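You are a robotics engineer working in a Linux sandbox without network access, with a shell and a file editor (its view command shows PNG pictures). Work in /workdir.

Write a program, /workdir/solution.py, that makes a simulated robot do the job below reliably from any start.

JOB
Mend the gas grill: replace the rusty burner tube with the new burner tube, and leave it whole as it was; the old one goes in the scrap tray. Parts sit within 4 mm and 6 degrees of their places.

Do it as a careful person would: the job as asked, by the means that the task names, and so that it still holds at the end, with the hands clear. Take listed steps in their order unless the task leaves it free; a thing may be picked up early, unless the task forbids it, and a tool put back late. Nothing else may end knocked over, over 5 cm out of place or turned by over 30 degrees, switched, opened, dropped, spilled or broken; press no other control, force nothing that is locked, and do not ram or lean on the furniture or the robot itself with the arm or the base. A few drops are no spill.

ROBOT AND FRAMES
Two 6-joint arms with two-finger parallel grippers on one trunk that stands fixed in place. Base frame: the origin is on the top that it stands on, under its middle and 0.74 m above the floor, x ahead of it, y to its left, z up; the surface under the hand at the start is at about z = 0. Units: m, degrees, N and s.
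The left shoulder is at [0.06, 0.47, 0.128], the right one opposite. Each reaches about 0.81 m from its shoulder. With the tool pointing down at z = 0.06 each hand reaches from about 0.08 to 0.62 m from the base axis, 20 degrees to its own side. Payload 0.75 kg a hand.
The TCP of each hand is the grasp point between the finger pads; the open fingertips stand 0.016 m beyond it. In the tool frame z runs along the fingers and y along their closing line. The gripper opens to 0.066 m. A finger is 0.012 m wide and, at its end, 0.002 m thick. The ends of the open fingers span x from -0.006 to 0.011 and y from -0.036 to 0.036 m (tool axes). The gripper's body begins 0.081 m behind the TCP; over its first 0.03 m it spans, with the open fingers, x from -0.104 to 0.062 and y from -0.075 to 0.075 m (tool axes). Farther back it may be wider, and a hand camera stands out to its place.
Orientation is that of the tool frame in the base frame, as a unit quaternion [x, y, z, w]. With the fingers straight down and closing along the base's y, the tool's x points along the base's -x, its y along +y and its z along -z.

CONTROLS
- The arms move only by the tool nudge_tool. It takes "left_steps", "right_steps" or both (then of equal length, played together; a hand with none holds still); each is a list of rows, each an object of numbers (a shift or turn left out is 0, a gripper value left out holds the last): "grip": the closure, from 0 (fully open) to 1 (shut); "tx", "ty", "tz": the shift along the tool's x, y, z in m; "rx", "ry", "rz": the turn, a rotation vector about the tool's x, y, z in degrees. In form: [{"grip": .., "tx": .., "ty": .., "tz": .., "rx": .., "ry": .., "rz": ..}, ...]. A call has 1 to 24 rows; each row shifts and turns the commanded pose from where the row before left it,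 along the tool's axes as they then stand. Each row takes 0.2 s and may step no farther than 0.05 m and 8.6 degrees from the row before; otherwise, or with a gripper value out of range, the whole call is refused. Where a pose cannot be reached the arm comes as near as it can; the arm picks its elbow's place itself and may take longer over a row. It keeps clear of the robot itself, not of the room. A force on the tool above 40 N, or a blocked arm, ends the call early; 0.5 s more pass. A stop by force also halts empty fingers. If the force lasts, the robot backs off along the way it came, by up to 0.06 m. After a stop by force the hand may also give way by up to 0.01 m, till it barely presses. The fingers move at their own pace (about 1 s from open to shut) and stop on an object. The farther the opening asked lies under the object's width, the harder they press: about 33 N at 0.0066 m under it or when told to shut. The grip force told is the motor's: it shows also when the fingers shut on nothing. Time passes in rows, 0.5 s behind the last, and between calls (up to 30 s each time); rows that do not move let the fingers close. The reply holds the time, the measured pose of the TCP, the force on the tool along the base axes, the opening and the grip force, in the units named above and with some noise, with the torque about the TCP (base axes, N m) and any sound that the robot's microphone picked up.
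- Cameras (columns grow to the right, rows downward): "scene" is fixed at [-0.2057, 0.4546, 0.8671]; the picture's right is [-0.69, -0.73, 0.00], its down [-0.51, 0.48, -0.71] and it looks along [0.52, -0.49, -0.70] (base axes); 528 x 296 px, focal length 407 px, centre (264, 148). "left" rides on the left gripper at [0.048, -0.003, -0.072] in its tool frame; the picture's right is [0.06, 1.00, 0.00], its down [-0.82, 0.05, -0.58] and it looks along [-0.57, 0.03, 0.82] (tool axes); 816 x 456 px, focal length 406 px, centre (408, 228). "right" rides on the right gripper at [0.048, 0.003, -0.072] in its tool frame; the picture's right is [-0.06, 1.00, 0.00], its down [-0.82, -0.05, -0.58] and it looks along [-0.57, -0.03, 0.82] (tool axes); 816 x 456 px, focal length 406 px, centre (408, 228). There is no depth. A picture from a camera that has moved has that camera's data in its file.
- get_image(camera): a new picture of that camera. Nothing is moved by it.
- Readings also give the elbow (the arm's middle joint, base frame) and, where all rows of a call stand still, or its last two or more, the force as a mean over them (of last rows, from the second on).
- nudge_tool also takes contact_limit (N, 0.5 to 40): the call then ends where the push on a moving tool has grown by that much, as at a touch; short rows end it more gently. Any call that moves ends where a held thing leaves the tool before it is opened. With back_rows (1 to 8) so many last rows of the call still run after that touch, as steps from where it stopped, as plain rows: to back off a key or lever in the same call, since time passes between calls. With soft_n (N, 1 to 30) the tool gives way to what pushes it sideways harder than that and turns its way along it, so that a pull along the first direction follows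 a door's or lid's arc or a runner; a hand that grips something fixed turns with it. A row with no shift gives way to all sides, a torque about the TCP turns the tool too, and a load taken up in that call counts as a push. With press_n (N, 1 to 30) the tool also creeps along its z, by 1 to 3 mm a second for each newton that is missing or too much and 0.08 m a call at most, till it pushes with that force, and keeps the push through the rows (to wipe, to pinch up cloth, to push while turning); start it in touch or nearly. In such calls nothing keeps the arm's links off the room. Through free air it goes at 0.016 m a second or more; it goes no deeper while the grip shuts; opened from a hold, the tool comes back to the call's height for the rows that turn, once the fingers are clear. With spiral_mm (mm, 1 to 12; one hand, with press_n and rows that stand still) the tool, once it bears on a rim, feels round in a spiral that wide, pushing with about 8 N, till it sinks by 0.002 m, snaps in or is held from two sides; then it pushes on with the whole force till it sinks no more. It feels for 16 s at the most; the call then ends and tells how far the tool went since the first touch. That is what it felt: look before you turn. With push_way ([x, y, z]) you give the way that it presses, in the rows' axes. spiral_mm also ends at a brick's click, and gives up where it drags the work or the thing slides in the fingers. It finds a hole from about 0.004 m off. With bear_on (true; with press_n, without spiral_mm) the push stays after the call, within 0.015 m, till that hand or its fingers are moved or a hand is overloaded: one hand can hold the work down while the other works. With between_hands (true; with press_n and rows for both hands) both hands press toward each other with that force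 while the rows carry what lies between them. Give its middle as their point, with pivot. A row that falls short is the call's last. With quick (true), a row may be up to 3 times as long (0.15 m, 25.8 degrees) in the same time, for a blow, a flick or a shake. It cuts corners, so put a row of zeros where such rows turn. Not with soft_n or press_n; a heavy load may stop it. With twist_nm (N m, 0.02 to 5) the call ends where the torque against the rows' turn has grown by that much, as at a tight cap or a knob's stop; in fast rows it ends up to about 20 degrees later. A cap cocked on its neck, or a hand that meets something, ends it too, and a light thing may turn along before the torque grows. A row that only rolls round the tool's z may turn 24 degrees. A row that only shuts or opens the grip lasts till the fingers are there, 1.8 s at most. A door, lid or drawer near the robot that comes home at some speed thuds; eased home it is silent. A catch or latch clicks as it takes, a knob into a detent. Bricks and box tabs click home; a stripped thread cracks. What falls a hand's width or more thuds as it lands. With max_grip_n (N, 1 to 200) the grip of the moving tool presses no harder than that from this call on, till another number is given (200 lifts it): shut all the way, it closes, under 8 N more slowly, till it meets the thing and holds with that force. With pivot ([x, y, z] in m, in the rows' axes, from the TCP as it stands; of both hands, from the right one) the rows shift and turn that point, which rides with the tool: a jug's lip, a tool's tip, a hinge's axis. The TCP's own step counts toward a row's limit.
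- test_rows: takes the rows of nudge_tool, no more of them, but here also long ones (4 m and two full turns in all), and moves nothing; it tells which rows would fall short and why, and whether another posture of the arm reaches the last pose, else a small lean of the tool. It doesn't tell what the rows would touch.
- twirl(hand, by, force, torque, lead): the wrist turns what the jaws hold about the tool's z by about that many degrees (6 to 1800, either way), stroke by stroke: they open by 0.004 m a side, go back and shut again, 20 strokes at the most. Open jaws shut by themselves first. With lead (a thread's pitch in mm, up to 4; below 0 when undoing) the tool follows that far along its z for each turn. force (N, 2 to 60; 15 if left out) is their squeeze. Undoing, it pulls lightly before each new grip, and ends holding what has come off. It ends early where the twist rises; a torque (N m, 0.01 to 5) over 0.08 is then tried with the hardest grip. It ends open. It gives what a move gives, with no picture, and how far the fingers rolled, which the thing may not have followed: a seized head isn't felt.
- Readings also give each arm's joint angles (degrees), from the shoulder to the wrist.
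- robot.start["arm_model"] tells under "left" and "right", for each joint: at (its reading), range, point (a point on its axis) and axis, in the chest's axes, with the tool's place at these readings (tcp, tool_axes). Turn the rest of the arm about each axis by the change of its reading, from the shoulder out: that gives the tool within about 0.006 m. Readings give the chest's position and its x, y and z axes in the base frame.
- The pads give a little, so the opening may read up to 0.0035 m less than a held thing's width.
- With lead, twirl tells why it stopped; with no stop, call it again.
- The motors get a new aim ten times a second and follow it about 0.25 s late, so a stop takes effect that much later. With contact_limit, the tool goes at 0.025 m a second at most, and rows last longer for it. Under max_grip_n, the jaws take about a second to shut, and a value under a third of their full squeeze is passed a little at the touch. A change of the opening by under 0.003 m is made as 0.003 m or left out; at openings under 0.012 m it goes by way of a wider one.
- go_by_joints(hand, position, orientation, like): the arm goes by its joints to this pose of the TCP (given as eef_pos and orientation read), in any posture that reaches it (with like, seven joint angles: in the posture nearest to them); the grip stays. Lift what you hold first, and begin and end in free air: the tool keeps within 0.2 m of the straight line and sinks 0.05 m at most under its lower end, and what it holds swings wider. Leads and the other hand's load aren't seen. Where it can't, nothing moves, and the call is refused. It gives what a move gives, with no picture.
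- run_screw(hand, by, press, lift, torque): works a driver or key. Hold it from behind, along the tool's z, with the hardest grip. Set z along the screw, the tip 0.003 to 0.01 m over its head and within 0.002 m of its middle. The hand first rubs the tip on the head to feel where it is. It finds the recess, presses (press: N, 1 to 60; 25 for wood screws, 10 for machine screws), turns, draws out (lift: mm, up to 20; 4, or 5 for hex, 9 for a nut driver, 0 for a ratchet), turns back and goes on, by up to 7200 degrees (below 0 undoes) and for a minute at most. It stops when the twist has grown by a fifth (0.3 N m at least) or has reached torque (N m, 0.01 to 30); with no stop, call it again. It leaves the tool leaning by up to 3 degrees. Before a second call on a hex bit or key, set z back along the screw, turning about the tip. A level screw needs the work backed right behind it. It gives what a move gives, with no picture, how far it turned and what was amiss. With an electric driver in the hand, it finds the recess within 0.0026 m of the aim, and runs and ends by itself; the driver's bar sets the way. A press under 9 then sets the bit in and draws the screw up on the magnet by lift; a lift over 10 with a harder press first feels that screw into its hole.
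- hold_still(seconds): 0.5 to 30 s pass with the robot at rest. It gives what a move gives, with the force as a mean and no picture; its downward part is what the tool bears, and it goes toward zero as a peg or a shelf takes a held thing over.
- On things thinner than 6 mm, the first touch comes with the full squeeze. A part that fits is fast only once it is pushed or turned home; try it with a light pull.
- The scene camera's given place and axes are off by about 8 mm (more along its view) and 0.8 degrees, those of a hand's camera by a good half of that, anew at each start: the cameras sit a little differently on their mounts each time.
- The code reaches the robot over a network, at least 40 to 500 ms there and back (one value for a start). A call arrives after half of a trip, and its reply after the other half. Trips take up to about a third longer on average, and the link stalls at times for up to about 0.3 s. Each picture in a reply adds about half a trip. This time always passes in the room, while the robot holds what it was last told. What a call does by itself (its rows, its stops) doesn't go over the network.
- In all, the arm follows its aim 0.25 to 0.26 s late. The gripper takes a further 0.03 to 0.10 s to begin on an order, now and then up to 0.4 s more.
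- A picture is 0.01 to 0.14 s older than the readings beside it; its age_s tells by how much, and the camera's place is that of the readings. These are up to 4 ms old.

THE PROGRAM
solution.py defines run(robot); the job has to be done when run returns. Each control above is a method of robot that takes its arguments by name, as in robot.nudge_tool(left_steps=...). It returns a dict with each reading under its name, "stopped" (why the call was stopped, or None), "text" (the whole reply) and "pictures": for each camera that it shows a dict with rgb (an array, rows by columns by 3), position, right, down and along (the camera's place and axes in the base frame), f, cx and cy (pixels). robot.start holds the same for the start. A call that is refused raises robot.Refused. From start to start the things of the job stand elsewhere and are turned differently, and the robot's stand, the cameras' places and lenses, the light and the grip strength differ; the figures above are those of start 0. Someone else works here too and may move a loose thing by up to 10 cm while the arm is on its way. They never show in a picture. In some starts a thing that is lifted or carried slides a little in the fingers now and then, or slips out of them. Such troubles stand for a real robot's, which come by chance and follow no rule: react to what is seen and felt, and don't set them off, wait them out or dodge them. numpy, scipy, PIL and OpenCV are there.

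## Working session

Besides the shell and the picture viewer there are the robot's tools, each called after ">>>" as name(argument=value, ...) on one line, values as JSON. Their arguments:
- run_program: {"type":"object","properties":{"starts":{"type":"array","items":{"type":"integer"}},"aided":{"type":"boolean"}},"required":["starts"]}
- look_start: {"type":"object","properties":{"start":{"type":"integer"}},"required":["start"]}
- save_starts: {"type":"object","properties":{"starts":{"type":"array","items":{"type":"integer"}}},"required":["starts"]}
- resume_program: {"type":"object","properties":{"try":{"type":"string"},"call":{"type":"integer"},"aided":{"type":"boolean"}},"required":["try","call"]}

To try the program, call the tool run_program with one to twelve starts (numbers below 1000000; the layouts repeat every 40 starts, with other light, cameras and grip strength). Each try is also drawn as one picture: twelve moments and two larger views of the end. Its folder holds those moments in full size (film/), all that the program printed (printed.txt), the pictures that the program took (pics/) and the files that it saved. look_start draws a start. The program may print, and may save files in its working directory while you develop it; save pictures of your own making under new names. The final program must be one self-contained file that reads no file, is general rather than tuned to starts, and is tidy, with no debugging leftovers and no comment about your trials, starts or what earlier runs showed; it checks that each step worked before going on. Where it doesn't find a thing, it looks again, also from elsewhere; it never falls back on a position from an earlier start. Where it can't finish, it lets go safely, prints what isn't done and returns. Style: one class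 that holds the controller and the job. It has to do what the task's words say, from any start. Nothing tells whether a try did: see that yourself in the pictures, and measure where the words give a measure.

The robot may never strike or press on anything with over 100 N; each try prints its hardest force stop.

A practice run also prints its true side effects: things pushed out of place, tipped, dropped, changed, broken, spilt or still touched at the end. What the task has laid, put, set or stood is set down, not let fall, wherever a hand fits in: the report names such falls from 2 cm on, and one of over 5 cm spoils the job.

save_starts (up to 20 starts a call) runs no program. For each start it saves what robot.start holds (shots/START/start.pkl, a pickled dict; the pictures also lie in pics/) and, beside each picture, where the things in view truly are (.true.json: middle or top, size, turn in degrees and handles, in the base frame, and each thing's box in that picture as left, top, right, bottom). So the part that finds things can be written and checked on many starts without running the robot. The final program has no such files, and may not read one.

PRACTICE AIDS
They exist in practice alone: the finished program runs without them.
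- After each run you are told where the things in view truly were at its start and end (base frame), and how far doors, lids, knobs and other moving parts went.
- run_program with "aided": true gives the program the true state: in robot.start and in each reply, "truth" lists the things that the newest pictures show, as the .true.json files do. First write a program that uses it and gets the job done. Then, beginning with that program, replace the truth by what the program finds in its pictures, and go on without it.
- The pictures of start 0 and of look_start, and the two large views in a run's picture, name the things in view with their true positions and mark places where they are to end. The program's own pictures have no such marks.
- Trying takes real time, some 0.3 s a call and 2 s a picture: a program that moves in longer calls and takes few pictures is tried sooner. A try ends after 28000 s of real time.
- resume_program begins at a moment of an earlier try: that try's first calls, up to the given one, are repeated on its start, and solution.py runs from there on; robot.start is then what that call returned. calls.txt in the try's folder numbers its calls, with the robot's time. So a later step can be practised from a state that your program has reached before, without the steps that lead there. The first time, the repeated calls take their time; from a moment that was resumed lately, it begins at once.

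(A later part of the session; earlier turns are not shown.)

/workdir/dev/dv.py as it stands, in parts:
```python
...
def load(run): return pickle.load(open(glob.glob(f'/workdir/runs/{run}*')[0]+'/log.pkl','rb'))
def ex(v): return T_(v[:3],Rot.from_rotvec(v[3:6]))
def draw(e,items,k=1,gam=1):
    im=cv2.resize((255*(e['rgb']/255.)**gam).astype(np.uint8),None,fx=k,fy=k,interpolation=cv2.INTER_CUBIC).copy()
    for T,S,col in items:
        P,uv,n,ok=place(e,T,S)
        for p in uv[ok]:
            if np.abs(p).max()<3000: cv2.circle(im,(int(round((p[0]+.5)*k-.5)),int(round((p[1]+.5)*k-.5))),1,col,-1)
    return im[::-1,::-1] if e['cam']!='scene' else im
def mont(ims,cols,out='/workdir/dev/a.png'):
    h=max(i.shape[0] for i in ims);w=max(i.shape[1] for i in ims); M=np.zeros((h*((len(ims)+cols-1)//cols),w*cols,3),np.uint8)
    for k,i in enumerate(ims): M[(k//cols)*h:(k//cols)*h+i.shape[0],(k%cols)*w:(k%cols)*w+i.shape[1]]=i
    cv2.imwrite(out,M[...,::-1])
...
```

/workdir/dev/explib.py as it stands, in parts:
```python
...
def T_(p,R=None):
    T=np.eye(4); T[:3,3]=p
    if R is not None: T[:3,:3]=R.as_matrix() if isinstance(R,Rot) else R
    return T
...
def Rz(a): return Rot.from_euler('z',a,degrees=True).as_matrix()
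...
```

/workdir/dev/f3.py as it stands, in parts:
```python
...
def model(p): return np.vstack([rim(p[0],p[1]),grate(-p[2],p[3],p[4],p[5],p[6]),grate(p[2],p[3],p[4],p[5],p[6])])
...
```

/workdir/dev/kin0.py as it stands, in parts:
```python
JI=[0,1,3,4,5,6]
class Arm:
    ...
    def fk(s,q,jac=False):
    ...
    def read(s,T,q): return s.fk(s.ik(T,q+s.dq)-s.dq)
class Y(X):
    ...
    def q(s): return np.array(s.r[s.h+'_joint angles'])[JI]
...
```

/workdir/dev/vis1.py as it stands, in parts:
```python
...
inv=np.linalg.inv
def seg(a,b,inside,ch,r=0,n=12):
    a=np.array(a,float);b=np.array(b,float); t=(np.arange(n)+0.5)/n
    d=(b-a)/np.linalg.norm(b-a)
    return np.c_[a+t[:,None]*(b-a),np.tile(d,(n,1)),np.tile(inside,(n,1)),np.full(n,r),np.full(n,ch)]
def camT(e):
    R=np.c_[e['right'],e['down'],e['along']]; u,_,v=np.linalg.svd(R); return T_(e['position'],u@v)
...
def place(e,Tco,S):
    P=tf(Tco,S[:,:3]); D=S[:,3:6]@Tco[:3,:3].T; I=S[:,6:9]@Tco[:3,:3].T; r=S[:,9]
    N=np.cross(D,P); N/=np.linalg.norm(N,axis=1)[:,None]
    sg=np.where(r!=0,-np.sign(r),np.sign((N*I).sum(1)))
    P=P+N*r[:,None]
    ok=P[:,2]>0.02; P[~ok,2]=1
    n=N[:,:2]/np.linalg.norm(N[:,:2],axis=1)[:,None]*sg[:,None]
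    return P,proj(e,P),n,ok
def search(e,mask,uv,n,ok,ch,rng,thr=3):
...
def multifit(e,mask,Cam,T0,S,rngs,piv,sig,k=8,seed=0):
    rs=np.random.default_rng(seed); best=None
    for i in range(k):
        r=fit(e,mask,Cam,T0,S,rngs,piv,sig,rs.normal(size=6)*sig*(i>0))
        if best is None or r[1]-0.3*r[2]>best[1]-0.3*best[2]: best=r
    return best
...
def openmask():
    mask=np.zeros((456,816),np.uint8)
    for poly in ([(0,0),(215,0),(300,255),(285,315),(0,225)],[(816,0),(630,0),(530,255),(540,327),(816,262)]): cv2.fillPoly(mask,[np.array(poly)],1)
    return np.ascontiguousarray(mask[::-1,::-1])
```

```bash
cd /workdir; cat dev/vis1.py dev/dv.py; cat dev/f4.py; cat dev/tab2.py; cat dev/lm.py dev/crop.py
```

```text
import cv2
def tf(T,P): return P@T[:3,:3].T+T[:3,3]
inv=np.linalg.inv
def seg(a,b,inside,ch,r=0,n=12):
    a=np.array(a,float);b=np.array(b,float); t=(np.arange(n)+0.5)/n
    d=(b-a)/np.linalg.norm(b-a)
    return np.c_[a+t[:,None]*(b-a),np.tile(d,(n,1)),np.tile(inside,(n,1)),np.full(n,r),np.full(n,ch)]
def camT(e):
    R=np.c_[e['right'],e['down'],e['along']]; u,_,v=np.linalg.svd(R); return T_(e['position'],u@v)
def proj(e,Pc): return np.stack([e['f']*Pc[...,0]/Pc[...,2]+e['cx']-0.5,e['f']*Pc[...,1]/Pc[...,2]+e['cy']-0.5],-1)
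def chans(e):
    if 'C' not in e:
        a=cv2.GaussianBlur(e['rgb'].astype(np.float32),(0,0),0.7); g=a.mean(2)
        e['C']=[60*np.log(g+25), 120*(a[...,0]-0.5*(a[...,1]+a[...,2]))/(g+60)]
    return e['C']
def place(e,Tco,S):
    P=tf(Tco,S[:,:3]); D=S[:,3:6]@Tco[:3,:3].T; I=S[:,6:9]@Tco[:3,:3].T; r=S[:,9]
    N=np.cross(D,P); N/=np.linalg.norm(N,axis=1)[:,None]
    sg=np.where(r!=0,-np.sign(r),np.sign((N*I).sum(1)))
    P=P+N*r[:,None]
    ok=P[:,2]>0.02; P[~ok,2]=1
    n=N[:,:2]/np.linalg.norm(N[:,:2],axis=1)[:,None]*sg[:,None]
    return P,proj(e,P),n,ok
def search(e,mask,uv,n,ok,ch,rng,thr=3):
    s=np.arange(-rng-2,rng+2.01,0.5); X=(uv[:,None,:]+n[:,None,:]*s[None,:,None]).astype(np.float32)
    V=np.zeros(X.shape[:2],np.float32); C=chans(e)
    for c in np.unique(ch).astype(int):
        k=ch==c; V[k]=cv2.remap(C[c],X[k],None,cv2.INTER_LINEAR)
    M=cv2.remap(mask,X,None,cv2.INTER_NEAREST,borderValue=1)>0
    g=(V[:,4:]-V[:,:-4])/2; g[M[:,4:]|M[:,:-4]]=0; s=s[3:-3]
    a,b,c=g[:,:-2],g[:,1:-1],g[:,2:]
    w=np.where((b>=a)&(b>c)&(b>thr),np.sqrt(np.abs(b))*np.exp(-0.5*(s/rng*1.3)**2),0); j=w.argmax(1); i=np.arange(len(j))
    a,b,c=a[i,j],b[i,j],c[i,j]
    off=s[j]+0.25*(a-c)/np.minimum(a-2*b+c,-1e-6)
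    vis=ok&~M[:,M.shape[1]//2]
    return uv+n*off[:,None],vis&(w[i,j]>0),vis
def nudge(T,v,piv): return T_(piv+v[:3],Rot.from_rotvec(v[3:]))@T_(-piv)@T
def fit(e,mask,Cam,T0,S,rngs,piv,sig,v0=None):
    v=np.zeros(6) if v0 is None else v0.copy(); Ci=inv(Cam); W=np.diag(1/np.array(sig)**2); res=np.zeros(0)
    for rng in rngs:
        P,uv,n,ok=place(e,Ci@nudge(T0,v,piv),S); q,good,vis=search(e,mask,uv,n,ok,S[:,10],rng)
        if good.sum()<6: return nudge(T0,v,piv),0,max(1,vis.sum()),v
        Sg,q,n=S[good],q[good],n[good]
        for it in range(3):
            P,uv,_,_=place(e,Ci@nudge(T0,v,piv),Sg); res=((uv-q)*n).sum(1)
            g=np.c_[n,-(n*P[:,:2]).sum(1)/P[:,2]]*(e['f']/P[:,2:]); g=g@Cam[:3,:3].T
            J=np.c_[g,np.cross(tf(Cam,P)-piv-v[:3],g)]
            k=max(0.8,rng/4); w=1/(1+(res/k)**2)/(k*2)**2
            v-=np.linalg.solve((J.T*w)@J+W,(J.T*w)@res+W@v)
    return nudge(T0,v,piv),float(np.exp(-0.5*(res/1.2)**2).sum()),vis.sum(),v
def multifit(e,mask,Cam,T0,S,rngs,piv,sig,k=8,seed=0):
    rs=np.random.default_rng(seed); best=None
    for i in range(k):
        r=fit(e,mask,Cam,T0,S,rngs,piv,sig,rs.normal(size=6)*sig*(i>0))
        if best is None or r[1]-0.3*r[2]>best[1]-0.3*best[2]: best=r
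    return best
def rim(a=0.166,b=0.116,z=0.128,n=30):
    return np.vstack([seg([s*a,-b,z],[s*a,b,z],[s,0,0],1,n=n) for s in(-1,1)]+[seg([-a,s*b,z],[a,s*b,z],[0,s,0],1,n=n) for s in(-1,1)])
def grate(c=0,z=0.125,pitch=0.022,r=0.0024,dz=0.0025):
    S=[]
    for i in range(11):
        for s in(-1,1): S.append(seg([c-0.07,(i-5)*pitch,z-dz],[c+0.07,(i-5)*pitch,z-dz],[0,0,0],0,r=s*r,n=8))
    for s in(-1,1):
        S.append(seg([c+s*.08,-0.11,z],[c+s*.08,0.11,z],[-s,0,0],0,n=30))
        S.append(seg([c+s*.074,-0.11,z],[c+s*.074,0.11,z],[s,0,0],0,n=10))
    return np.vstack(S)
def openmask():
    mask=np.zeros((456,816),np.uint8)
    for poly in ([(0,0),(215,0),(300,255),(285,315),(0,225)],[(816,0),(630,0),(530,255),(540,327),(816,262)]): cv2.fillPoly(mask,[np.array(poly)],1)
    return np.ascontiguousarray(mask[::-1,::-1])
import glob
exec(open('/workdir/dev/explib.py').read()); exec(open('/workdir/dev/vis1.py').read())
from scipy.optimize import least_squares
np.set_printoptions(suppress=True,linewidth=200)
def load(run): return pickle.load(open(glob.glob(f'/workdir/runs/{run}*')[0]+'/log.pkl','rb'))
def ex(v): return T_(v[:3],Rot.from_rotvec(v[3:6]))
def draw(e,items,k=1,gam=1):
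    im=cv2.resize((255*(e['rgb']/255.)**gam).astype(np.uint8),None,fx=k,fy=k,interpolation=cv2.INTER_CUBIC).copy()
    for T,S,col in items:
        P,uv,n,ok=place(e,T,S)
        for p in uv[ok]:
            if np.abs(p).max()<3000: cv2.circle(im,(int(round((p[0]+.5)*k-.5)),int(round((p[1]+.5)*k-.5))),1,col,-1)
    return im[::-1,::-1] if e['cam']!='scene' else im
def mont(ims,cols,out='/workdir/dev/a.png'):
    h=max(i.shape[0] for i in ims);w=max(i.shape[1] for i in ims); M=np.zeros((h*((len(ims)+cols-1)//cols),w*cols,3),np.uint8)
    for k,i in enumerate(ims): M[(k//cols)*h:(k//cols)*h+i.shape[0],(k%cols)*w:(k%cols)*w+i.shape[1]]=i
    cv2.imwrite(out,M[...,::-1])
def grillT(truth):
    g=[t for t in truth if t['name']=='gas grill'][0]
    return T_([g['centre'][0],g['centre'][1],0],Rz(g['yaw']))@T_([0,0.018,0])
from dv import *
log=load('005'); G=grillT(log[17]['truth']); Ts=pickle.load(open('Ts005.pkl','rb'))
st=pickle.load(open('../shots/32/start.pkl','rb')); m=st['arm_model']['left']
J=[0,1,3,4,5,6]
def fk(q):
    T=T_(st['chest position'])
    for k,j in enumerate(J):
        p=np.array(m['point'][j]); a=np.array(m['axis'][j]); a/=np.linalg.norm(a)
        T=T@T_(p,Rot.from_rotvec(a*np.radians(q[k]-m['at'][j])))@T_(-p)
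    return T@T_(m['tcp'],Rot.from_matrix(np.array(m['tool_axes']).T))
def d(A,B): return np.r_[(A[:3,3]-B[:3,3])*1e3,np.degrees(Rot.from_matrix(A[:3,:3]@B[:3,:3].T).as_rotvec())]
D=[]
for i,T in Ts.items():
    e=log[i]; q=np.array(e['r']['left_joint angles'])[J]; H=pose(e['r'],'left'); X=inv(H)@camT(e)
    D.append((q,H,X,T)); 
print(np.round(d(fk(D[3][0]),D[3][1]),2),np.round(d(fk(D[-1][0]),D[-1][1]),2))
def res(v,flex):
    out=[]
    for q,H,X,T in D:
        dq=v[:6].copy()
        if flex:
            r=np.linalg.norm(H[:2,3]-[0.06,0.47]); dq[1]+=v[15]*(r-0.4)*10; dq[2]+=v[16]*(np.sin(np.radians(q[1]+q[2]))-1)
        Ht=fk(q+dq)@inv(fk(q))@H@ex(np.r_[v[6:9]*1e-3,np.radians(v[9:12])])
        Hm=G@ex(np.r_[v[12:14]*1e-3,0,0,0,np.radians(v[14])])@inv(T)@inv(X)
        out.append(d(Ht,Hm)*[1,1,1,4,4,4])
    return np.array(out)
for flex in (0,1):
    v=least_squares(lambda v:np.r_[res(v,flex).ravel(),v[:12]*0.1,v[12:15]*2,v[15:]*.1],np.zeros(17)).x
    print(np.round(v,2)); print(np.round(res(v,flex)/[1,1,1,4,4,4],1))
import json,pickle,glob,numpy as np
def truth(s):
    th={}
    for c in ['scene','left','right']:
        for t in json.load(open(f'shots/{s}/pics/000_{c}.true.json'))['things']:
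            if 'centre' in t: th[(t['name'],tuple(t['centre']))]=t
    return list(th.values())
if __name__=='__main__':
  names=set()
  for s in range(40):
    th=truth(s)
    names|={(t['name'],tuple(t['size'])) for t in th}
    g=[t for t in th if t['name']=='gas grill'][0]
    a=np.radians(g['yaw']); R=np.array([[np.cos(a),-np.sin(a)],[np.sin(a),np.cos(a)]])
    def f(n,c=lambda t:True):
        l=[t for t in th if t['name']==n and c(t)]
        return (l[0]['centre'][:2],l[0]['yaw']) if l else None
    r=f('rusty burner tube')
    loc=R.T@(np.array(r[0])-g['centre'][:2]) if r else None
    print(s,'G',g['centre'][:2],g['yaw'],'rusty',r[0] if r else None,np.round(loc,3),'new',f('burner tube',lambda t:t['centre'][2]<0.03),'tray',f('scrap tray'),'leaf',f('leaflet'))
  print(names)
import sys,pickle,glob
from PIL import Image, ImageDraw
import numpy as np
# usage: lm.py run cols scale idx...
run=glob.glob(f'/workdir/runs/{sys.argv[1]}*')[0]; cols=int(sys.argv[2]); sc=float(sys.argv[3])
log=pickle.load(open(run+'/log.pkl','rb'))
idx=[int(a) for a in sys.argv[4:] if not a.startswith('g')] or range(len(log))
gam=[float(a[1:]) for a in sys.argv[4:] if a.startswith('g')]
w,h=int(816*sc),int(456*sc)
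M=Image.new('RGB',(w*cols,h*((len(idx)+cols-1)//cols)))
for k,i in enumerate(idx):
    a=log[i]['rgb']
    if gam: a=(255*(a/255.)**gam[0]).astype(np.uint8)
    im=Image.fromarray(a)
    if log[i]['cam']!='scene': im=im.rotate(180)
    im=im.resize((w,h),Image.LANCZOS); ImageDraw.Draw(im).text((3,3),str(i),fill=(255,0,255))
    M.paste(im,((k%cols)*w,(k//cols)*h))
M.save('/workdir/dev/a.png')
import sys,pickle,glob
from PIL import Image, ImageDraw
import numpy as np
# usage: crop.py cols size spec...   spec = run:idx:x0:y0:x1:y1[:gamma]  (upright pixel coords)
cols=int(sys.argv[1]); W=int(sys.argv[2]); ims=[]
for sp in sys.argv[3:]:
    a=sp.split(':'); log=pickle.load(open(glob.glob(f'/workdir/runs/{a[0]}*')[0]+'/log.pkl','rb')); e=log[int(a[1])]
    x0,y0,x1,y1=map(int,a[2:6]); im=e['rgb']
    if len(a)>6: im=(255*(im/255.)**float(a[6])).astype(np.uint8)
    if e['cam']!='scene': im=im[::-1,::-1]
    k=W/(x1-x0); im=Image.fromarray(np.ascontiguousarray(im[y0:y1,x0:x1])).resize((W,int((y1-y0)*k)),Image.BICUBIC); d=ImageDraw.Draw(im)
    st=10 if x1-x0<=130 else 20 if x1-x0<=260 else 50
    for x in range((x0//st+1)*st,x1,st): d.line([((x-x0)*k,0),((x-x0)*k,6)],fill=(0,255,0)); d.text(((x-x0)*k+2,6),str(x),fill=(0,255,0))
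    for y in range((y0//st+1)*st,y1,st): d.line([(0,(y-y0)*k),(6,(y-y0)*k)],fill=(0,255,0)); d.text((8,(y-y0)*k-4),str(y),fill=(0,255,0))
    ims.append(im)
H=max(i.height for i in ims); M=Image.new('RGB',(W*cols,H*((len(ims)+cols-1)//cols)))
for k,i in enumerate(ims): M.paste(i,((k%cols)*W,(k//cols)*H))
M.save('/workdir/dev/a.png')
```

View /workdir/start0/pics/000_scene.png

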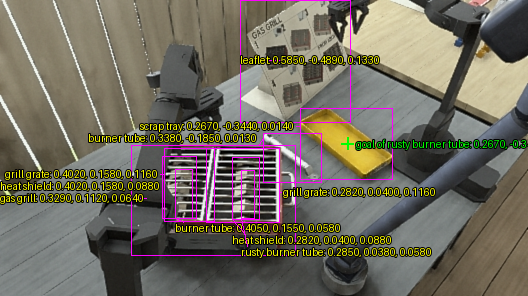

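```bash
cd /workdir; python dev/lm.py 007 3 0.62 2 5 7 9 12 15 g0.8; python dev/tab2.py | head -50; cat runs/007_start32/printed.txt | head -30
```

```text
0 G [0.329, 0.112] -136.0 rusty [0.285, 0.038] [0.083 0.023] new ([0.338, -0.185], 87.0) tray ([0.267, -0.344], -98.0) leaf ([0.585, -0.489], -82.0)
1 G [0.228, 0.184] -82.0 rusty [0.262, 0.104] [0.084 0.023] new ([0.193, -0.117], -96.0) tray ([0.3, -0.285], -90.0) leaf None
2 G [0.356, 0.182] -85.0 rusty [0.384, 0.1] [0.084 0.021] new ([0.305, -0.112], -76.0) tray ([0.35, -0.285], -90.0) leaf None
3 G [0.227, 0.067] -89.0 rusty [0.251, -0.017] [0.084 0.023] new ([0.505, -0.117], 39.0) tray ([0.351, -0.357], 99.0) leaf None
4 G [0.382, 0.055] -67.0 rusty [0.436, -0.014] [0.085 0.023] new ([0.409, -0.239], 80.0) tray ([0.35, -0.435], -90.0) leaf None
5 G [0.355, 0.163] -47.0 rusty [0.428, 0.116] [0.084 0.021] new ([0.365, -0.171], -82.0) tray ([0.35, -0.335], -90.0) leaf None
6 G [0.274, 0.021] -115.0 rusty [0.259, -0.064] [0.083 0.022] new ([0.41, -0.292], 88.0) tray ([0.35, -0.385], -90.0) leaf ([0.684, -0.431], -90.0)
7 G [0.388, 0.238] -43.0 rusty [0.465, 0.198] [0.084 0.023] new ([0.302, -0.115], 113.0) tray ([0.35, -0.285], -90.0) leaf ([0.638, -0.255], -88.0)
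8 G [0.426, 0.098] -126.0 rusty [0.394, 0.017] [0.084 0.022] new ([0.336, -0.248], 88.0) tray ([0.293, -0.35], -93.0) leaf ([0.7, -0.401], -90.0)
9 G [0.262, 0.074] -86.0 rusty [0.29, -0.008] [0.084 0.022] new ([0.298, -0.182], -94.0) tray ([0.35, -0.285], -90.0) leaf ([0.618, -0.274], -86.0)
10 G [0.386, 0.194] -130.0 rusty [0.35, 0.115] [0.084 0.023] new ([0.275, -0.138], 69.0) tray ([0.25, -0.285], -90.0) leaf ([0.563, -0.327], -96.0)
11 G [0.282, 0.123] -95.0 rusty [0.298, 0.038] [0.083 0.023] new ([0.219, -0.202], 92.0) tray ([0.35, -0.385], -90.0) leaf None
12 G [0.33, 0.162] -119.0 rusty [0.309, 0.078] [0.084 0.022] new ([0.252, -0.147], -89.0) tray ([0.35, -0.285], -90.0) leaf None
13 G [0.447, 0.142] -126.0 rusty [0.415, 0.061] [0.084 0.022] new ([0.282, -0.214], -64.0) tray ([0.35, -0.385], -90.0) leaf ([0.662, -0.362], -80.0)
14 G [0.376, 0.225] -70.0 rusty [0.425, 0.153] [0.084 0.021] new ([0.172, -0.091], 95.0) tray ([0.35, -0.285], -90.0) leaf None
15 G [0.388, 0.219] -55.0 rusty [0.454, 0.163] [0.084 0.022] new ([0.437, -0.138], -111.0) tray ([0.35, -0.285], -90.0) leaf None
16 G [0.33, 0.105] -131.0 rusty [0.292, 0.027] [0.084 0.022] new ([0.369, -0.214], 72.0) tray ([0.35, -0.385], -90.0) leaf None
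17 G [0.356, 0.149] -55.0 rusty [0.422, 0.093] [0.084 0.022] new ([0.248, -0.164], 102.0) tray ([0.296, -0.325], 80.0) leaf ([0.577, -0.411], -91.0)
18 G [0.278, 0.173] -72.0 rusty [0.325, 0.1] [0.084 0.022] new ([0.162, -0.194], 171.0) tray ([0.35, -0.385], -90.0) leaf None
19 G [0.359, 0.088] -52.0 rusty [0.428, 0.035] [0.084 0.022] new ([0.389, -0.273], -85.0) tray ([0.35, -0.385], -90.0) leaf None
20 G [0.272, 0.031] -106.0 rusty [0.27, -0.056] [0.084 0.022] new ([0.398, -0.283], 65.0) tray ([0.35, -0.485], -90.0) leaf None
21 G [0.331, 0.122] -37.0 rusty [0.411, 0.089] [0.084 0.022] new ([0.28, -0.19], -117.0) tray ([0.35, -0.385], -90.0) leaf ([0.654, -0.375], -103.0)
22 G [0.369, 0.016] -53.0 rusty [0.436, -0.039] [0.084 0.02 ] new ([0.318, -0.297], 75.0) tray ([0.35, -0.435], -90.0) leaf ([0.648, -0.483], -96.0)
23 G [0.293, 0.004] -78.0 rusty [0.333, -0.074] [0.085 0.023] new ([0.268, -0.272], 93.0) tray ([0.35, -0.385], -90.0) leaf ([0.659, -0.404], -90.0)
24 G [0.401, 0.196] -57.0 rusty [0.466, 0.138] [0.084 0.023] new ([0.368, -0.151], 110.0) tray ([0.35, -0.285], -90.0) leaf ([0.634, -0.288], -96.0)
25 G [0.373, 0.132] -90.0 rusty [0.395, 0.048] [0.084 0.022] new ([0.394, -0.148], 75.0) tray ([0.35, -0.285], -90.0) leaf ([0.652, -0.353], -93.0)
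26 G [0.347, 0.231] -104.0 rusty [0.348, 0.144] [0.084 0.022] new ([0.376, -0.075], 101.0) tray ([0.35, -0.285], -90.0) leaf ([0.639, -0.346], -100.0)
27 G [0.347, 0.185] -115.0 rusty [0.331, 0.1] [0.084 0.021] new ([0.43, -0.118], -98.0) tray ([0.35, -0.285], -90.0) leaf None
28 G [0.305, 0.126] -85.0 rusty [0.335, 0.044] [0.084 0.023] new ([0.443, -0.235], 116.0) tray ([0.35, -0.385], -90.0) leaf ([0.695, -0.29], -91.0)
29 G [0.354, -0.04] -110.0 rusty [0.346, -0.126] [0.084 0.022] new ([0.371, -0.363], -101.0) tray ([0.35, -0.485], -90.0) leaf ([0.64, -0.54], -88.0)
30 G [0.38, 0.138] -124.0 rusty [0.351, 0.056] [0.084 0.022] new ([0.181, -0.244], -104.0) tray ([0.35, -0.385], -90.0) leaf None
31 G [0.361, 0.198] -81.0 rusty [0.395, 0.118] [0.084 0.021] new ([0.3, -0.111], -101.0) tray ([0.25, -0.285], -90.0) leaf ([0.565, -0.278], -94.0)
32 G [0.348, 0.244] -115.0 rusty [0.333, 0.158] [0.084 0.023] new ([0.195, -0.123], -87.0) tray ([0.3, -0.235], -90.0) leaf ([0.573, -0.229], -91.0)
33 G [0.27, 0.074] -99.0 rusty [0.279, -0.012] [0.084 0.022] new ([0.396, -0.21], -88.0) tray ([0.316, -0.356], 79.0) leaf None
34 G [0.359, 0.226] -120.0 rusty [0.336, 0.143] [0.083 0.022] new ([0.195, -0.079], 99.0) tray ([0.27, -0.255], 73.0) leaf ([0.618, -0.317], -87.0)
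35 G [0.299, 0.097] -132.0 rusty [0.26, 0.02] [0.083 0.023] new ([0.299, -0.298], -89.0) tray ([0.35, -0.485], -90.0) leaf ([0.674, -0.472], -99.0)
36 G [0.303, 0.017] -135.0 rusty [0.26, -0.058] [0.083 0.023] new ([0.338, -0.34], -88.0) tray ([0.35, -0.435], -90.0) leaf None
37 G [0.3, 0.066] -117.0 rusty [0.281, -0.019] [0.084 0.022] new ([0.363, -0.226], -88.0) tray ([0.35, -0.335], -90.0) leaf ([0.689, -0.341], -88.0)
38 G [0.361, 0.085] -59.0 rusty [0.423, 0.024] [0.084 0.022] new ([0.35, -0.248], -74.0) tray ([0.35, -0.435], -90.0) leaf None
39 G [0.287, 0.061] -59.0 rusty [0.349, 0.001] [0.083 0.022] new ([0.302, -0.278], 86.0) tray ([0.331, -0.454], -93.0) leaf None
{('scrap tray', (0.12, 0.28, 0.028)), ('heat shield', (0.056, 0.226, 0.026)), ('rusty burner tube', (0.028, 0.218, 0.026)), ('leaflet', (0.42, 0.193, 0.265)), ('gas grill', (0.412, 0.276, 0.128)), ('burner tube', (0.028, 0.218, 0.026)), ('grill grate', (0.16, 0.228, 0.018))}
dict_keys(['stopped', 'text', 't', 'left_eef_pos', 'left_orientation', 'left_ft_force', 'left_wrist_torque', 'left_opening', 'left_grip_force', 'left_joint angles', 'left_elbow', 'right_eef_pos', 'right_orientation', 'right_ft_force', 'right_wrist_torque', 'right_opening', 'right_grip_force', 'right_joint angles', 'right_elbow', "left joints allow a turn about the tool's z of", 'chest position', 'chest axes', 'truth', 'pictures', 'arm_model'])
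left t 48.0 to [0.328 0.164 0.126] err [ 0.1 -2.4  2.6] [-0.7 -1.   0.1] F [-0.4, -0.9, 0.5] op 0.066 0.1 None []
left t 48.8 to [0.328 0.166 0.123] err [ 1.2 -3.5  1.9] [-1.6 -1.5  0.3] F [-0.2, -0.7, 1.0] op 0.066 0.1 None []
left t 49.6 to [0.327 0.167 0.124] err [-1.2 -0.8 -2.1] [-0.9 -0.6  0.3] F [-2.4, 2.1, -0.9] op 0.066 0.1 None []
   at [ 82.3  -3.4 120.9] [-1.1  0.3  0.1] [46.1, 12.8, 0.0, 94.0, 5.5, 75.7, 23.6]
snap 0 left
left t 51.1 to [0.329 0.164 0.089] err [ 2.7 -1.7  2.3] [-1.  -1.   0.3] F [0.0, 0.1, 0.9] op 0.066 0.0 None []
left t 51.9 to [0.326 0.166 0.086] err [ 3.6 -2.   1.7] [-1.4 -1.5  0.6] F [0.1, -0.7, 0.9] op 0.066 0.0 None []
left t 52.7 to [0.325 0.166 0.087] err [ 2.  -0.4 -0.7] [-1.  -1.2  0.5] F [-1.1, 0.9, 0.1] op 0.066 0.0 None []
   at [83.1 -2.1 85.5] [-0.4  0.3 -0. ] [46.3, 15.0, 0.0, 98.0, 5.3, 69.0, 23.9]
snap 1 left
left grip 1 t 54.3 op 0.0556 19.8 F [-0.2, 2.2, 2.2] None []
snap 2 left
left t 56.9 to [0.328 0.164 0.131] err [ -1.4   1.  -14.7] [0.5 0.4 0.4] F [1.1, -0.1, -4.6] op 0.0556 20.4 None []
   at [ 83.8  -1.9 115.3] [-0.5  0.2  0.2] [46.3, 13.2, 0.0, 94.7, 5.4, 74.3, 24.0]
snap 3 left
[('gas grill', [0.348, 0.244, 0.064], -115.0, 0), ('burner tube', [0.404, 0.311, 0.058], -115.0, 0), ('heat shield', [0.4, 0.312, 0.088], -115.0, 0), ('grill grate', [0.4, 0.312, 0.116], -115.0, 0), ('burner tube', [0.195, -0.123, 0.013], -87.0, 0), ('heat shield', [0.33, 0.16, 0.118], -115.0, 0), ('grill grate', [0.508, 0.544, 0.009], -115.0, 0), ('rusty burner tube', [0.333, 0.158, 0.058], -115.0, 0)]
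left t 58.2 to [0.328 0.164 0.201] err [ -0.7   0.6 -14.1] [0.3 0.4 0.4] F [0.1, -0.1, -3.6] op 0.0556 20.1 None []
   at [ 83.7  -0.9 185.8] [-0.5  0.1  0.2] [46.2, 10.6, 0.0, 84.4, 5.4, 87.0, 24.0]
snap 4 left
[('gas grill', [0.348, 0.244, 0.064], -115.0, 0), ('burner tube', [0.404, 0.311, 0.058], -115.0, 0), ('heat shield', [0.4, 0.312, 0.088], -115.0, 0), ('grill grate', [0.4, 0.312, 0.116], -115.0, 0), ('burner tube', [0.195, -0.123, 0.013], -87.0, 0), ('heat shield', [0.331, 0.159, 0.189], -115.0, 1), ('grill grate', [0.508, 0.544, 0.009], -115.0, 0), ('rusty burner tube', [0.333, 0.158, 0.058], -115.0, 0)]
left t 60.1 to [0.399 0.313 0.201] err [  2.7   2.  -10.1] [-0.6  0.5  0.6] F [3.1, -1.8, -0.7] op 0.0556 19.7 None []
   at [-86.9   1.3 189.7] [-0.3 -0.7  0.4] [21.3, 4.4, 0.0, 92.0, 6.0, 85.4, -0.8]
snap 5 left
[('gas grill', [0.348, 0.244, 0.064], -115.0, 0), ('burner tube', [0.404, 0.311, 0.058], -115.0, 0), ('heat shield', [0.4, 0.312, 0.088], -115.0, 0), ('grill grate', [0.4, 0.312, 0.116], -115.0, 0), ('burner tube', [0.195, -0.123, 0.013], -87.0, 0), ('heat shield', [0.404, 0.314, 0.193], -115.0, 1), ('grill grate', [0.508, 0.544, 0.009], -115.0, 0), ('rusty burner tube', [0.333, 0.158, 0.058], -115.0, 0)]
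left t 63.8 to [0.399 0.313 0.136] err [-0.8  1.   7.3] [-1.3 -0.9  0.5] F [-0.3, -0.2, 0.6] op 0.0556 19.6 stopped in row 14 (left hand): the force on the tool changed by as much as was asked; the commanded pose now lies on the row's line, as far along as the tool got ["stopped in row 14 (left hand): the force on the tool changed by as much as was asked; the commanded pose now lies on the row's line, as far along as the tool got"]
   at [-84.7  -1.4 142.1] [ 1.3 -0.8  0.5] [21.5, 4.6, 0.0, 100.9, 6.2, 74.7, -0.7]
snap 6 left
[('gas grill', [0.348, 0.244, 0.064], -115.0, 0), ('burner tube', [0.404, 0.311, 0.058], -115.0, 0), ('heat shield', [0.4, 0.312, 0.088], -115.0, 0), ('grill grate', [0.4, 0.312, 0.116], -115.0, 0), ('burner tube', [0.195, -0.123, 0.013], -87.0, 0), ('heat shield', [0.401, 0.313, 0.146], -114.0, 3), ('grill grate', [0.508, 0.544, 0.009], -115.0, 0), ('rusty burner tube', [0.333, 0.158, 0.058], -115.0, 0)]
left grip 0 t 64.9 op 0.0656 0.1 F [-1.3, 0.7, -0.6] None []
```

View /workdir/dev/a.png

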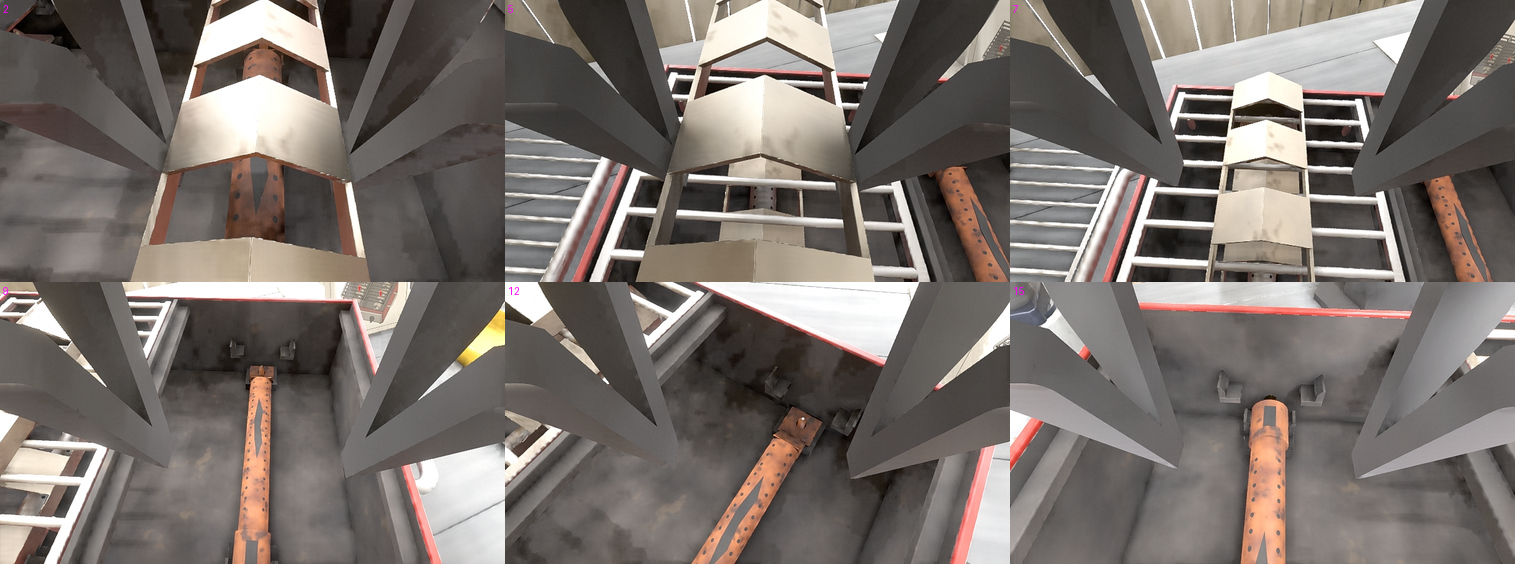

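```bash
cd /workdir; python dev/crop.py 2 780 007:2:200:0:640:456:0.9 007:7:260:60:560:372:0.9
```

```text
(no output)
```

View /workdir/dev/a.png

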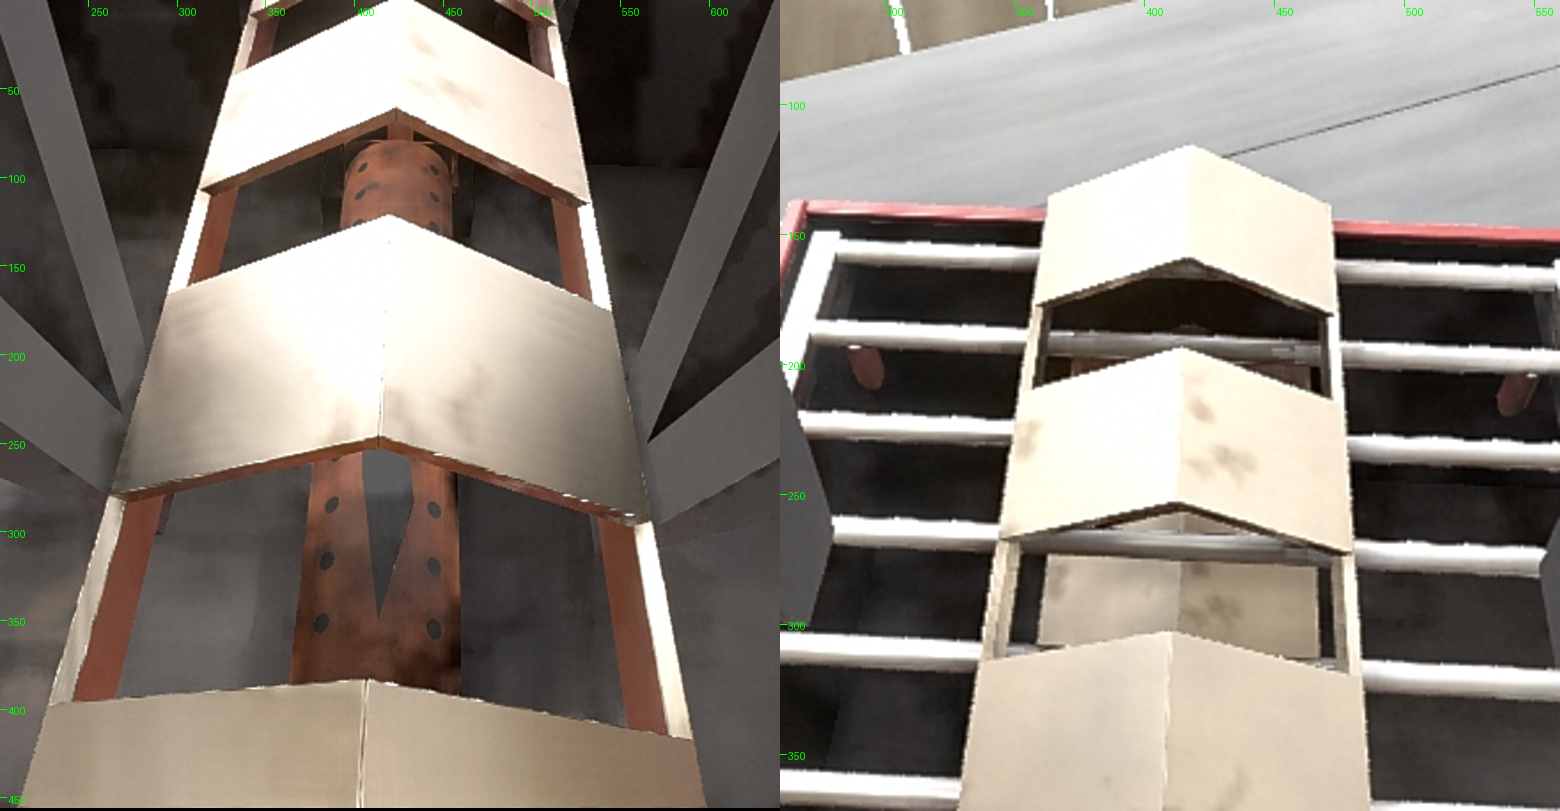

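```bash
cd /workdir/dev; cat f3.py; cat e3.py | head -40; python - <<'E'
from dv import *
for run in ('006','007','008'):
    log=load(run)
    for i,e in enumerate(log):
        print(run,i,e['cam'],e['r']['left_opening'],[(t['name'][:5],t.get('centre'),t.get('yaw')) for t in e['truth'] if 'centre' in t and ('rusty' in t['name'])])
print(log[0]['truth'][0]); print(log[0].keys()); print({k:v for k,v in log[0].items() if k not in('rgb','truth','r')})
E
```

```text
from dv import *
log=load('005'); G=grillT(log[17]['truth']); mask=openmask()
def model(p): return np.vstack([rim(p[0],p[1]),grate(-p[2],p[3],p[4],p[5],p[6]),grate(p[2],p[3],p[4],p[5],p[6])])
p=np.array([0.166,0.116,0.084,0.125,0.022,0.0024,0.0025])
idx=[0,3,4,5,6,7,8,9,10,11,12,13,14,15,16]; Ts={}
for i in idx:
    e=log[i]; C=camT(e); piv=pose(e['r'],'left')[:3,3]; t=time.time()
    T,a,b,v=multifit(e,mask,C,G,rim(),[50,30,15,8],piv,np.array([.005]*3+[.06]*3),4)
    T,a,b,v=multifit(e,mask,C,T,model(p),[12,8,4,3],piv,np.array([.004]*3+[.015]*3),10); Ts[i]=inv(C)@T; print(i,a,b,time.time()-t)
n_=len(p)
for it in range(3):
    obs=[]
    for i in idx:
        e=log[i]; S=model(p); P,uv,n,ok=place(e,Ts[i],S); q,good,vis=search(e,mask,uv,n,ok,S[:,10],3); obs.append((good,q[good],n[good]))
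    def f(v):
        S=model(p+v[:n_]); return np.concatenate([((place(log[i],ex(v[n_+6*k:n_+6+6*k])@Ts[i],S[o[0]])[1]-o[1])*o[2]).sum(1) for k,(i,o) in enumerate(zip(idx,obs))]+[v[:n_]*100,[(p[2]+v[2]-0.084)*1e6]])
    v=least_squares(f,np.zeros(n_+6*len(idx)),loss='soft_l1',f_scale=0.5,x_scale=1e-3,max_nfev=8).x
    p=p+v[:n_]
    for k,i in enumerate(idx): Ts[i]=ex(v[n_+6*k:n_+6+6*k])@Ts[i]
    print(np.round(p*1e3,2),np.median(np.abs(f(v*0))))
for i in idx:
    e=log[i]; Ct=G@np.linalg.inv(Ts[i]); Cr=camT(e); H=pose(e['r'],'left'); Ht=Ct@np.linalg.inv(Cr)@H
    print(i,'tcp',np.round((Ht[:3,3]-H[:3,3])*1e3,1),'rot',np.round(np.degrees(Rot.from_matrix(Ct[:3,:3]@Cr[:3,:3].T).as_rotvec()),2),e['r']['left_joint angles'])
pickle.dump(Ts,open('/workdir/dev/Ts005.pkl','wb'))
def run(robot):
    x=Y(robot)
    G=T_([0.348,0.244,0],Rz(-115))@T_([0,0.018,0])@T_([0.0002,0.0012,0],Rz(-0.73))
    print(robot.start.keys())
    if 'arm_model' not in robot.start: robot.start['arm_model']=pickle.load(open('/workdir/shots/32/start.pkl','rb'))['arm_model']
    x.setup('left',[2.81,-0.24,0.32,-5.31,-1.51,-0.53],G); go=x.go
    def truth(e): print([(t['name'],t.get('centre'),t['yaw'],t.get('tilt')) for t in e['truth'] if 'centre' in t and t['name'] not in('leaflet','scrap tray')])
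    x.cmd['left'][2,3]+=0.008
    go([0.084,0,0.125],90,fine=2); x.snap('left')
    go([0.084,0,0.088],90,fine=2,step=0.01); x.snap('left')
    x.grip('left',1); x.snap('left')
    go([0.084,0,0.13],90,step=0.005); truth(x.snap('left'))
    go([0.084,0,0.20],90); truth(x.snap('left'))
    go([-0.084,-0.0,0.20],90); truth(x.snap('left'))
    go([-0.084,0.0,0.135],90,step=0.005,contact_limit=5); truth(x.snap('left'))
    x.grip('left',0); go([-0.084,0.0,0.22],90); truth(x.snap('left'))
    go([0.084,0,0.2],180); x.snap('left')
    go([0.084,-0.07,0.19],90); x.snap('left')
    go([0.084,0.04,0.16],90,-10); x.snap('left')
    go([0.084,0.04,0.12],90,0); x.snap('left')
    go([0.084,0.04,0.16],120,-10); x.snap('left')
    go([0.084,0.0,0.17],0,0); x.snap('left')
    go([0.084,-0.04,0.15],-60,0); x.snap('left')
    go([0.084,-0.04,0.13],-90,0); x.snap('left')
    go([0.084,0.0,0.17],0,0); go([0.084,0.0,0.15],90,0); 
    go([0.084,0.0,0.10],90,0,fine=2); x.snap('left')
    go([0.084,0.0,0.063],90,0,fine=2,step=0.01); x.snap('left')
    x.grip('left',1); x.snap('left')
    x.save()
006 0 left 0.058 [('rusty', [0.333, 0.158, 0.058], -115.0)]
006 1 left 0.058 [('rusty', [0.333, 0.158, 0.058], -115.0)]
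006 2 left 0.0466 [('rusty', [0.333, 0.158, 0.058], -115.0)]
006 3 left 0.0466 [('rusty', [0.333, 0.158, 0.058], -115.0)]
006 4 left 0.0466 []
006 5 left 0.0464 []
006 6 left 0.0584 []
006 7 left 0.066 []
006 8 left 0.066 [('rusty', [0.333, 0.158, 0.058], -115.0)]
006 9 left 0.066 [('rusty', [0.333, 0.158, 0.058], -115.0)]
006 10 left 0.066 [('rusty', [0.333, 0.158, 0.058], -115.0)]
006 11 left 0.066 [('rusty', [0.333, 0.158, 0.058], -115.0)]
006 12 left 0.066 [('rusty', [0.333, 0.158, 0.058], -115.0)]
006 13 left 0.066 [('rusty', [0.333, 0.158, 0.058], -115.0)]
007 0 left 0.066 [('rusty', [0.333, 0.158, 0.058], -115.0)]
007 1 left 0.066 [('rusty', [0.333, 0.158, 0.058], -115.0)]
007 2 left 0.0556 [('rusty', [0.333, 0.158, 0.058], -115.0)]
007 3 left 0.0556 [('rusty', [0.333, 0.158, 0.058], -115.0)]
007 4 left 0.0556 [('rusty', [0.333, 0.158, 0.058], -115.0)]
007 5 left 0.0556 [('rusty', [0.333, 0.158, 0.058], -115.0)]
007 6 left 0.0556 [('rusty', [0.333, 0.158, 0.058], -115.0)]
007 7 left 0.0656 [('rusty', [0.333, 0.158, 0.058], -115.0)]
007 8 left 0.0656 [('rusty', [0.333, 0.158, 0.058], -115.0)]
007 9 left 0.0656 [('rusty', [0.333, 0.158, 0.058], -115.0)]
007 10 left 0.0656 [('rusty', [0.333, 0.158, 0.058], -115.0)]
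007 11 left 0.0656 [('rusty', [0.333, 0.158, 0.058], -115.0)]
007 12 left 0.0656 [('rusty', [0.333, 0.158, 0.058], -115.0)]
007 13 left 0.0656 [('rusty', [0.333, 0.158, 0.058], -115.0)]
007 14 left 0.0656 [('rusty', [0.333, 0.158, 0.058], -115.0)]
007 15 left 0.0656 [('rusty', [0.333, 0.158, 0.058], -115.0)]
007 16 left 0.0656 [('rusty', [0.333, 0.158, 0.058], -115.0)]
007 17 left 0.0656 [('rusty', [0.333, 0.158, 0.058], -115.0)]
007 18 left 0.0188 [('rusty', [0.333, 0.159, 0.058], -115.0)]
008 0 left 0.0188 [('rusty', [0.335, 0.16, 0.075], -116.0)]
008 1 left 0.0187 [('rusty', [0.334, 0.158, 0.184], -115.0)]
008 2 left 0.0187 [('rusty', [0.253, -0.009, 0.06], -116.0)]
008 3 left 0.0187 [('rusty', [0.254, -0.01, 0.03], -116.0)]
008 4 left 0.066 [('rusty', [0.253, -0.009, 0.013], -116.0)]
008 5 left 0.066 [('rusty', [0.253, -0.009, 0.013], -116.0)]
008 6 left 0.066 [('rusty', [0.253, -0.009, 0.013], -116.0)]
008 7 left 0.066 [('rusty', [0.253, -0.009, 0.013], -116.0)]
008 8 left 0.066 []
008 9 left 0.066 []
008 10 left 0.066 []
008 11 left 0.066 []
008 12 left 0.066 []
008 13 left 0.066 []
008 14 left 0.056 []
008 15 left 0.046 []
008 16 left 0.033 []
008 17 left 0.02 []
008 18 left 0.0098 []
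008 19 left 0.0 []
{'name': 'gas grill', 'centre': [0.348, 0.244, 0.064], 'size': [0.412, 0.276, 0.128], 'yaw': -115.0, 'tilt': 0, 'foot_top_z': [0.0, 0.128]}
dict_keys(['position', 'right', 'down', 'along', 'f', 'cx', 'cy', 'age_s', 'rgb', 'cam', 'truth', 'r'])
{'position': array([0.292 , 0.181 , 0.1539]), 'right': array([ 0.2936,  0.9547, -0.0498]), 'down': array([ 0.8302, -0.2289,  0.5082]), 'along': array([ 0.4738, -0.1905, -0.8598]), 'f': 406.4, 'cx': 408.0, 'cy': 228.0, 'age_s': 0.047, 'cam': 'left'}
```

```bash
cd /workdir/dev; cat >> dv.py <<'E'
exec(open('/workdir/dev/kin0.py').read())
_st32=pickle.load(open('/workdir/shots/32/start.pkl','rb'))
def cam32(e):
    A=Arm(_st32,'left',[2.81,-0.24,0.32,-5.31,-1.51,-0.53]); q=np.array(e['r']['left_joint angles'])[JI]
    return A.fk(q+A.dq)@inv(A.fk(q))@camT(e)
G32=T_([0.348,0.244,0],Rz(-115))@T_([0,0.018,0])@T_([0.0002,0.0012,0],Rz(-0.73))
def bundle(model,p,items,mask,fix,rngs=(4,3,3)):
    p=np.array(p,float); n_=len(p); Ts=[T for e,T in items]; es=[e for e,T in items]
    for rng in rngs:
        obs=[]
        for e,T in zip(es,Ts):
            S=model(p); P,uv,n,ok=place(e,T,S); q,good,vis=search(e,mask,uv,n,ok,S[:,10],rng); obs.append((good,q[good],n[good]))
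        def f(v):
            S=model(p+v[:n_]); return np.concatenate([((place(e,ex(v[n_+6*k:n_+6+6*k])@Ts[k],S[o[0]])[1]-o[1])*o[2]).sum(1) for k,(e,o) in enumerate(zip(es,obs))]+[v[:n_]*100,v[list(fix)]*1e6,v[n_:]*20])
        v=least_squares(f,np.zeros(n_+6*len(es)),loss='soft_l1',f_scale=0.5,x_scale=1e-3,max_nfev=10).x
        p=p+v[:n_]; Ts=[ex(v[n_+6*k:n_+6+6*k])@T for k,T in enumerate(Ts)]
        print(np.round(p*1e3,2),np.median(np.abs(f(v*0))))
    return p,Ts
E
cat > f5.py <<'E'
from dv import *
mask=openmask()
def shield(p):
    w,ze,zr,s,L,t,ze2=p; S=[]; pitch=(2*L-s)/4
    for k in range(5):
        c=(k-2)*pitch
        for sx in(-1,1):
            for sy in(-1,1): S.append(seg([sx*w*0.92,c+sy*s/2,ze+(zr-ze)*0.08],[sx*0.002,c+sy*s/2,zr-(zr-ze)*0.002/w],[0,-sy,0],0,n=6))
            S.append(seg([sx*w,c-s/2,ze],[sx*w,c+s/2,ze],[-sx,0,0],0,n=6))
            if k<4:
                S.append(seg([sx*w,c+s/2+0.002,ze2],[sx*w,c+pitch-s/2-0.002,ze2],[-sx,0,0],0,n=4))
                S.append(seg([sx*(w-t),c+s/2+0.002,ze2],[sx*(w-t),c+pitch-s/2-0.002,ze2],[sx,0,0],0,n=4))
    return np.vstack(S)
p=np.array([0.028,0.0135,0.026,0.028,0.113,0.002,0.012])
items=[]
l6=load('006'); l7=load('007')
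for e in l6[8:14]+l7[:3]:
    C=cam32(e); T0=G32@T_([0.084,0,0.075])
    T,a,b,v=multifit(e,mask,C,T0,shield(p),[12,8,4,3],T0[:3,3],np.array([.003]*3+[.02]*3),10); print(a,b,np.round(v*1e3,1)); items.append((e,inv(C)@T))
p,Ts=bundle(shield,p,items,mask,[0,2])
for (e,_),T in zip(items,Ts):
    L=inv(G32)@cam32(e)@T; print(np.round(L[:3,3]*1e3,1),np.round(np.degrees(Rot.from_matrix(L[:3,:3]).as_rotvec()),1))
mont([draw(e,[(T,shield(p),(0,255,0))],0.62) for (e,_),T in zip(items,Ts)][:6],3)
E
python f5.py
```

```text
121.18158736036604 189 [ 0.3 -2.7  2.3 -2.1 -3.8  7.9]
169.4864395457758 225 [-1.9  0.3  1.8  7.   4.7  9.9]
102.61369230081269 140 [-1.9 -1.4  2.8  0.6 -3.5  8.8]
117.84549303073604 156 [-2.3 -1.3  2.6  7.2  6.3  9.9]
129.0373236416599 194 [-1.1  1.6  2.3 -2.2 -6.8 10.7]
93.61317328182213 139 [ 0.9  1.1  1.9 -6.7 -4.4  9.2]
116.63757999579545 170 [-1.2 -1.9  2.4  7.4  9.4  8.5]
69.23735356191277 121 [-2.1 -1.9  2.9  7.8  7.1  8.7]
69.21631524716184 123 [-2.  -1.4  2.8  6.6  9.   8.3]
[ 28.    11.98  26.    29.08 112.36   2.19  11.89] 0.2040001091064908
[ 28.    11.87  26.    29.08 112.45   2.2   11.7 ] 0.21832854147721803
[ 28.    11.87  26.    29.08 112.44   2.19  11.68] 0.21878043592946628
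[86.4  1.8 78.9] [-0.1 -0.2  0.6]
[84.6 -2.2 78.2] [-0.4  0.2  0.6]
[86.1 -0.7 79.8] [-0.5  0.4  0.5]
[86.1 -1.2 78.7] [-0.5  0.2  0.6]
[82.7 -1.1 78.9] [0.  0.6 0.5]
[82.4  1.5 78.9] [0.5 0.4 0.6]
[86.2 -1.1 78.7] [-0.5  0.2  0.5]
[86.6 -0.9 78.7] [-0.4  0.1  0.5]
[86.1 -0.9 78.6] [-0.4  0.1  0.5]
```

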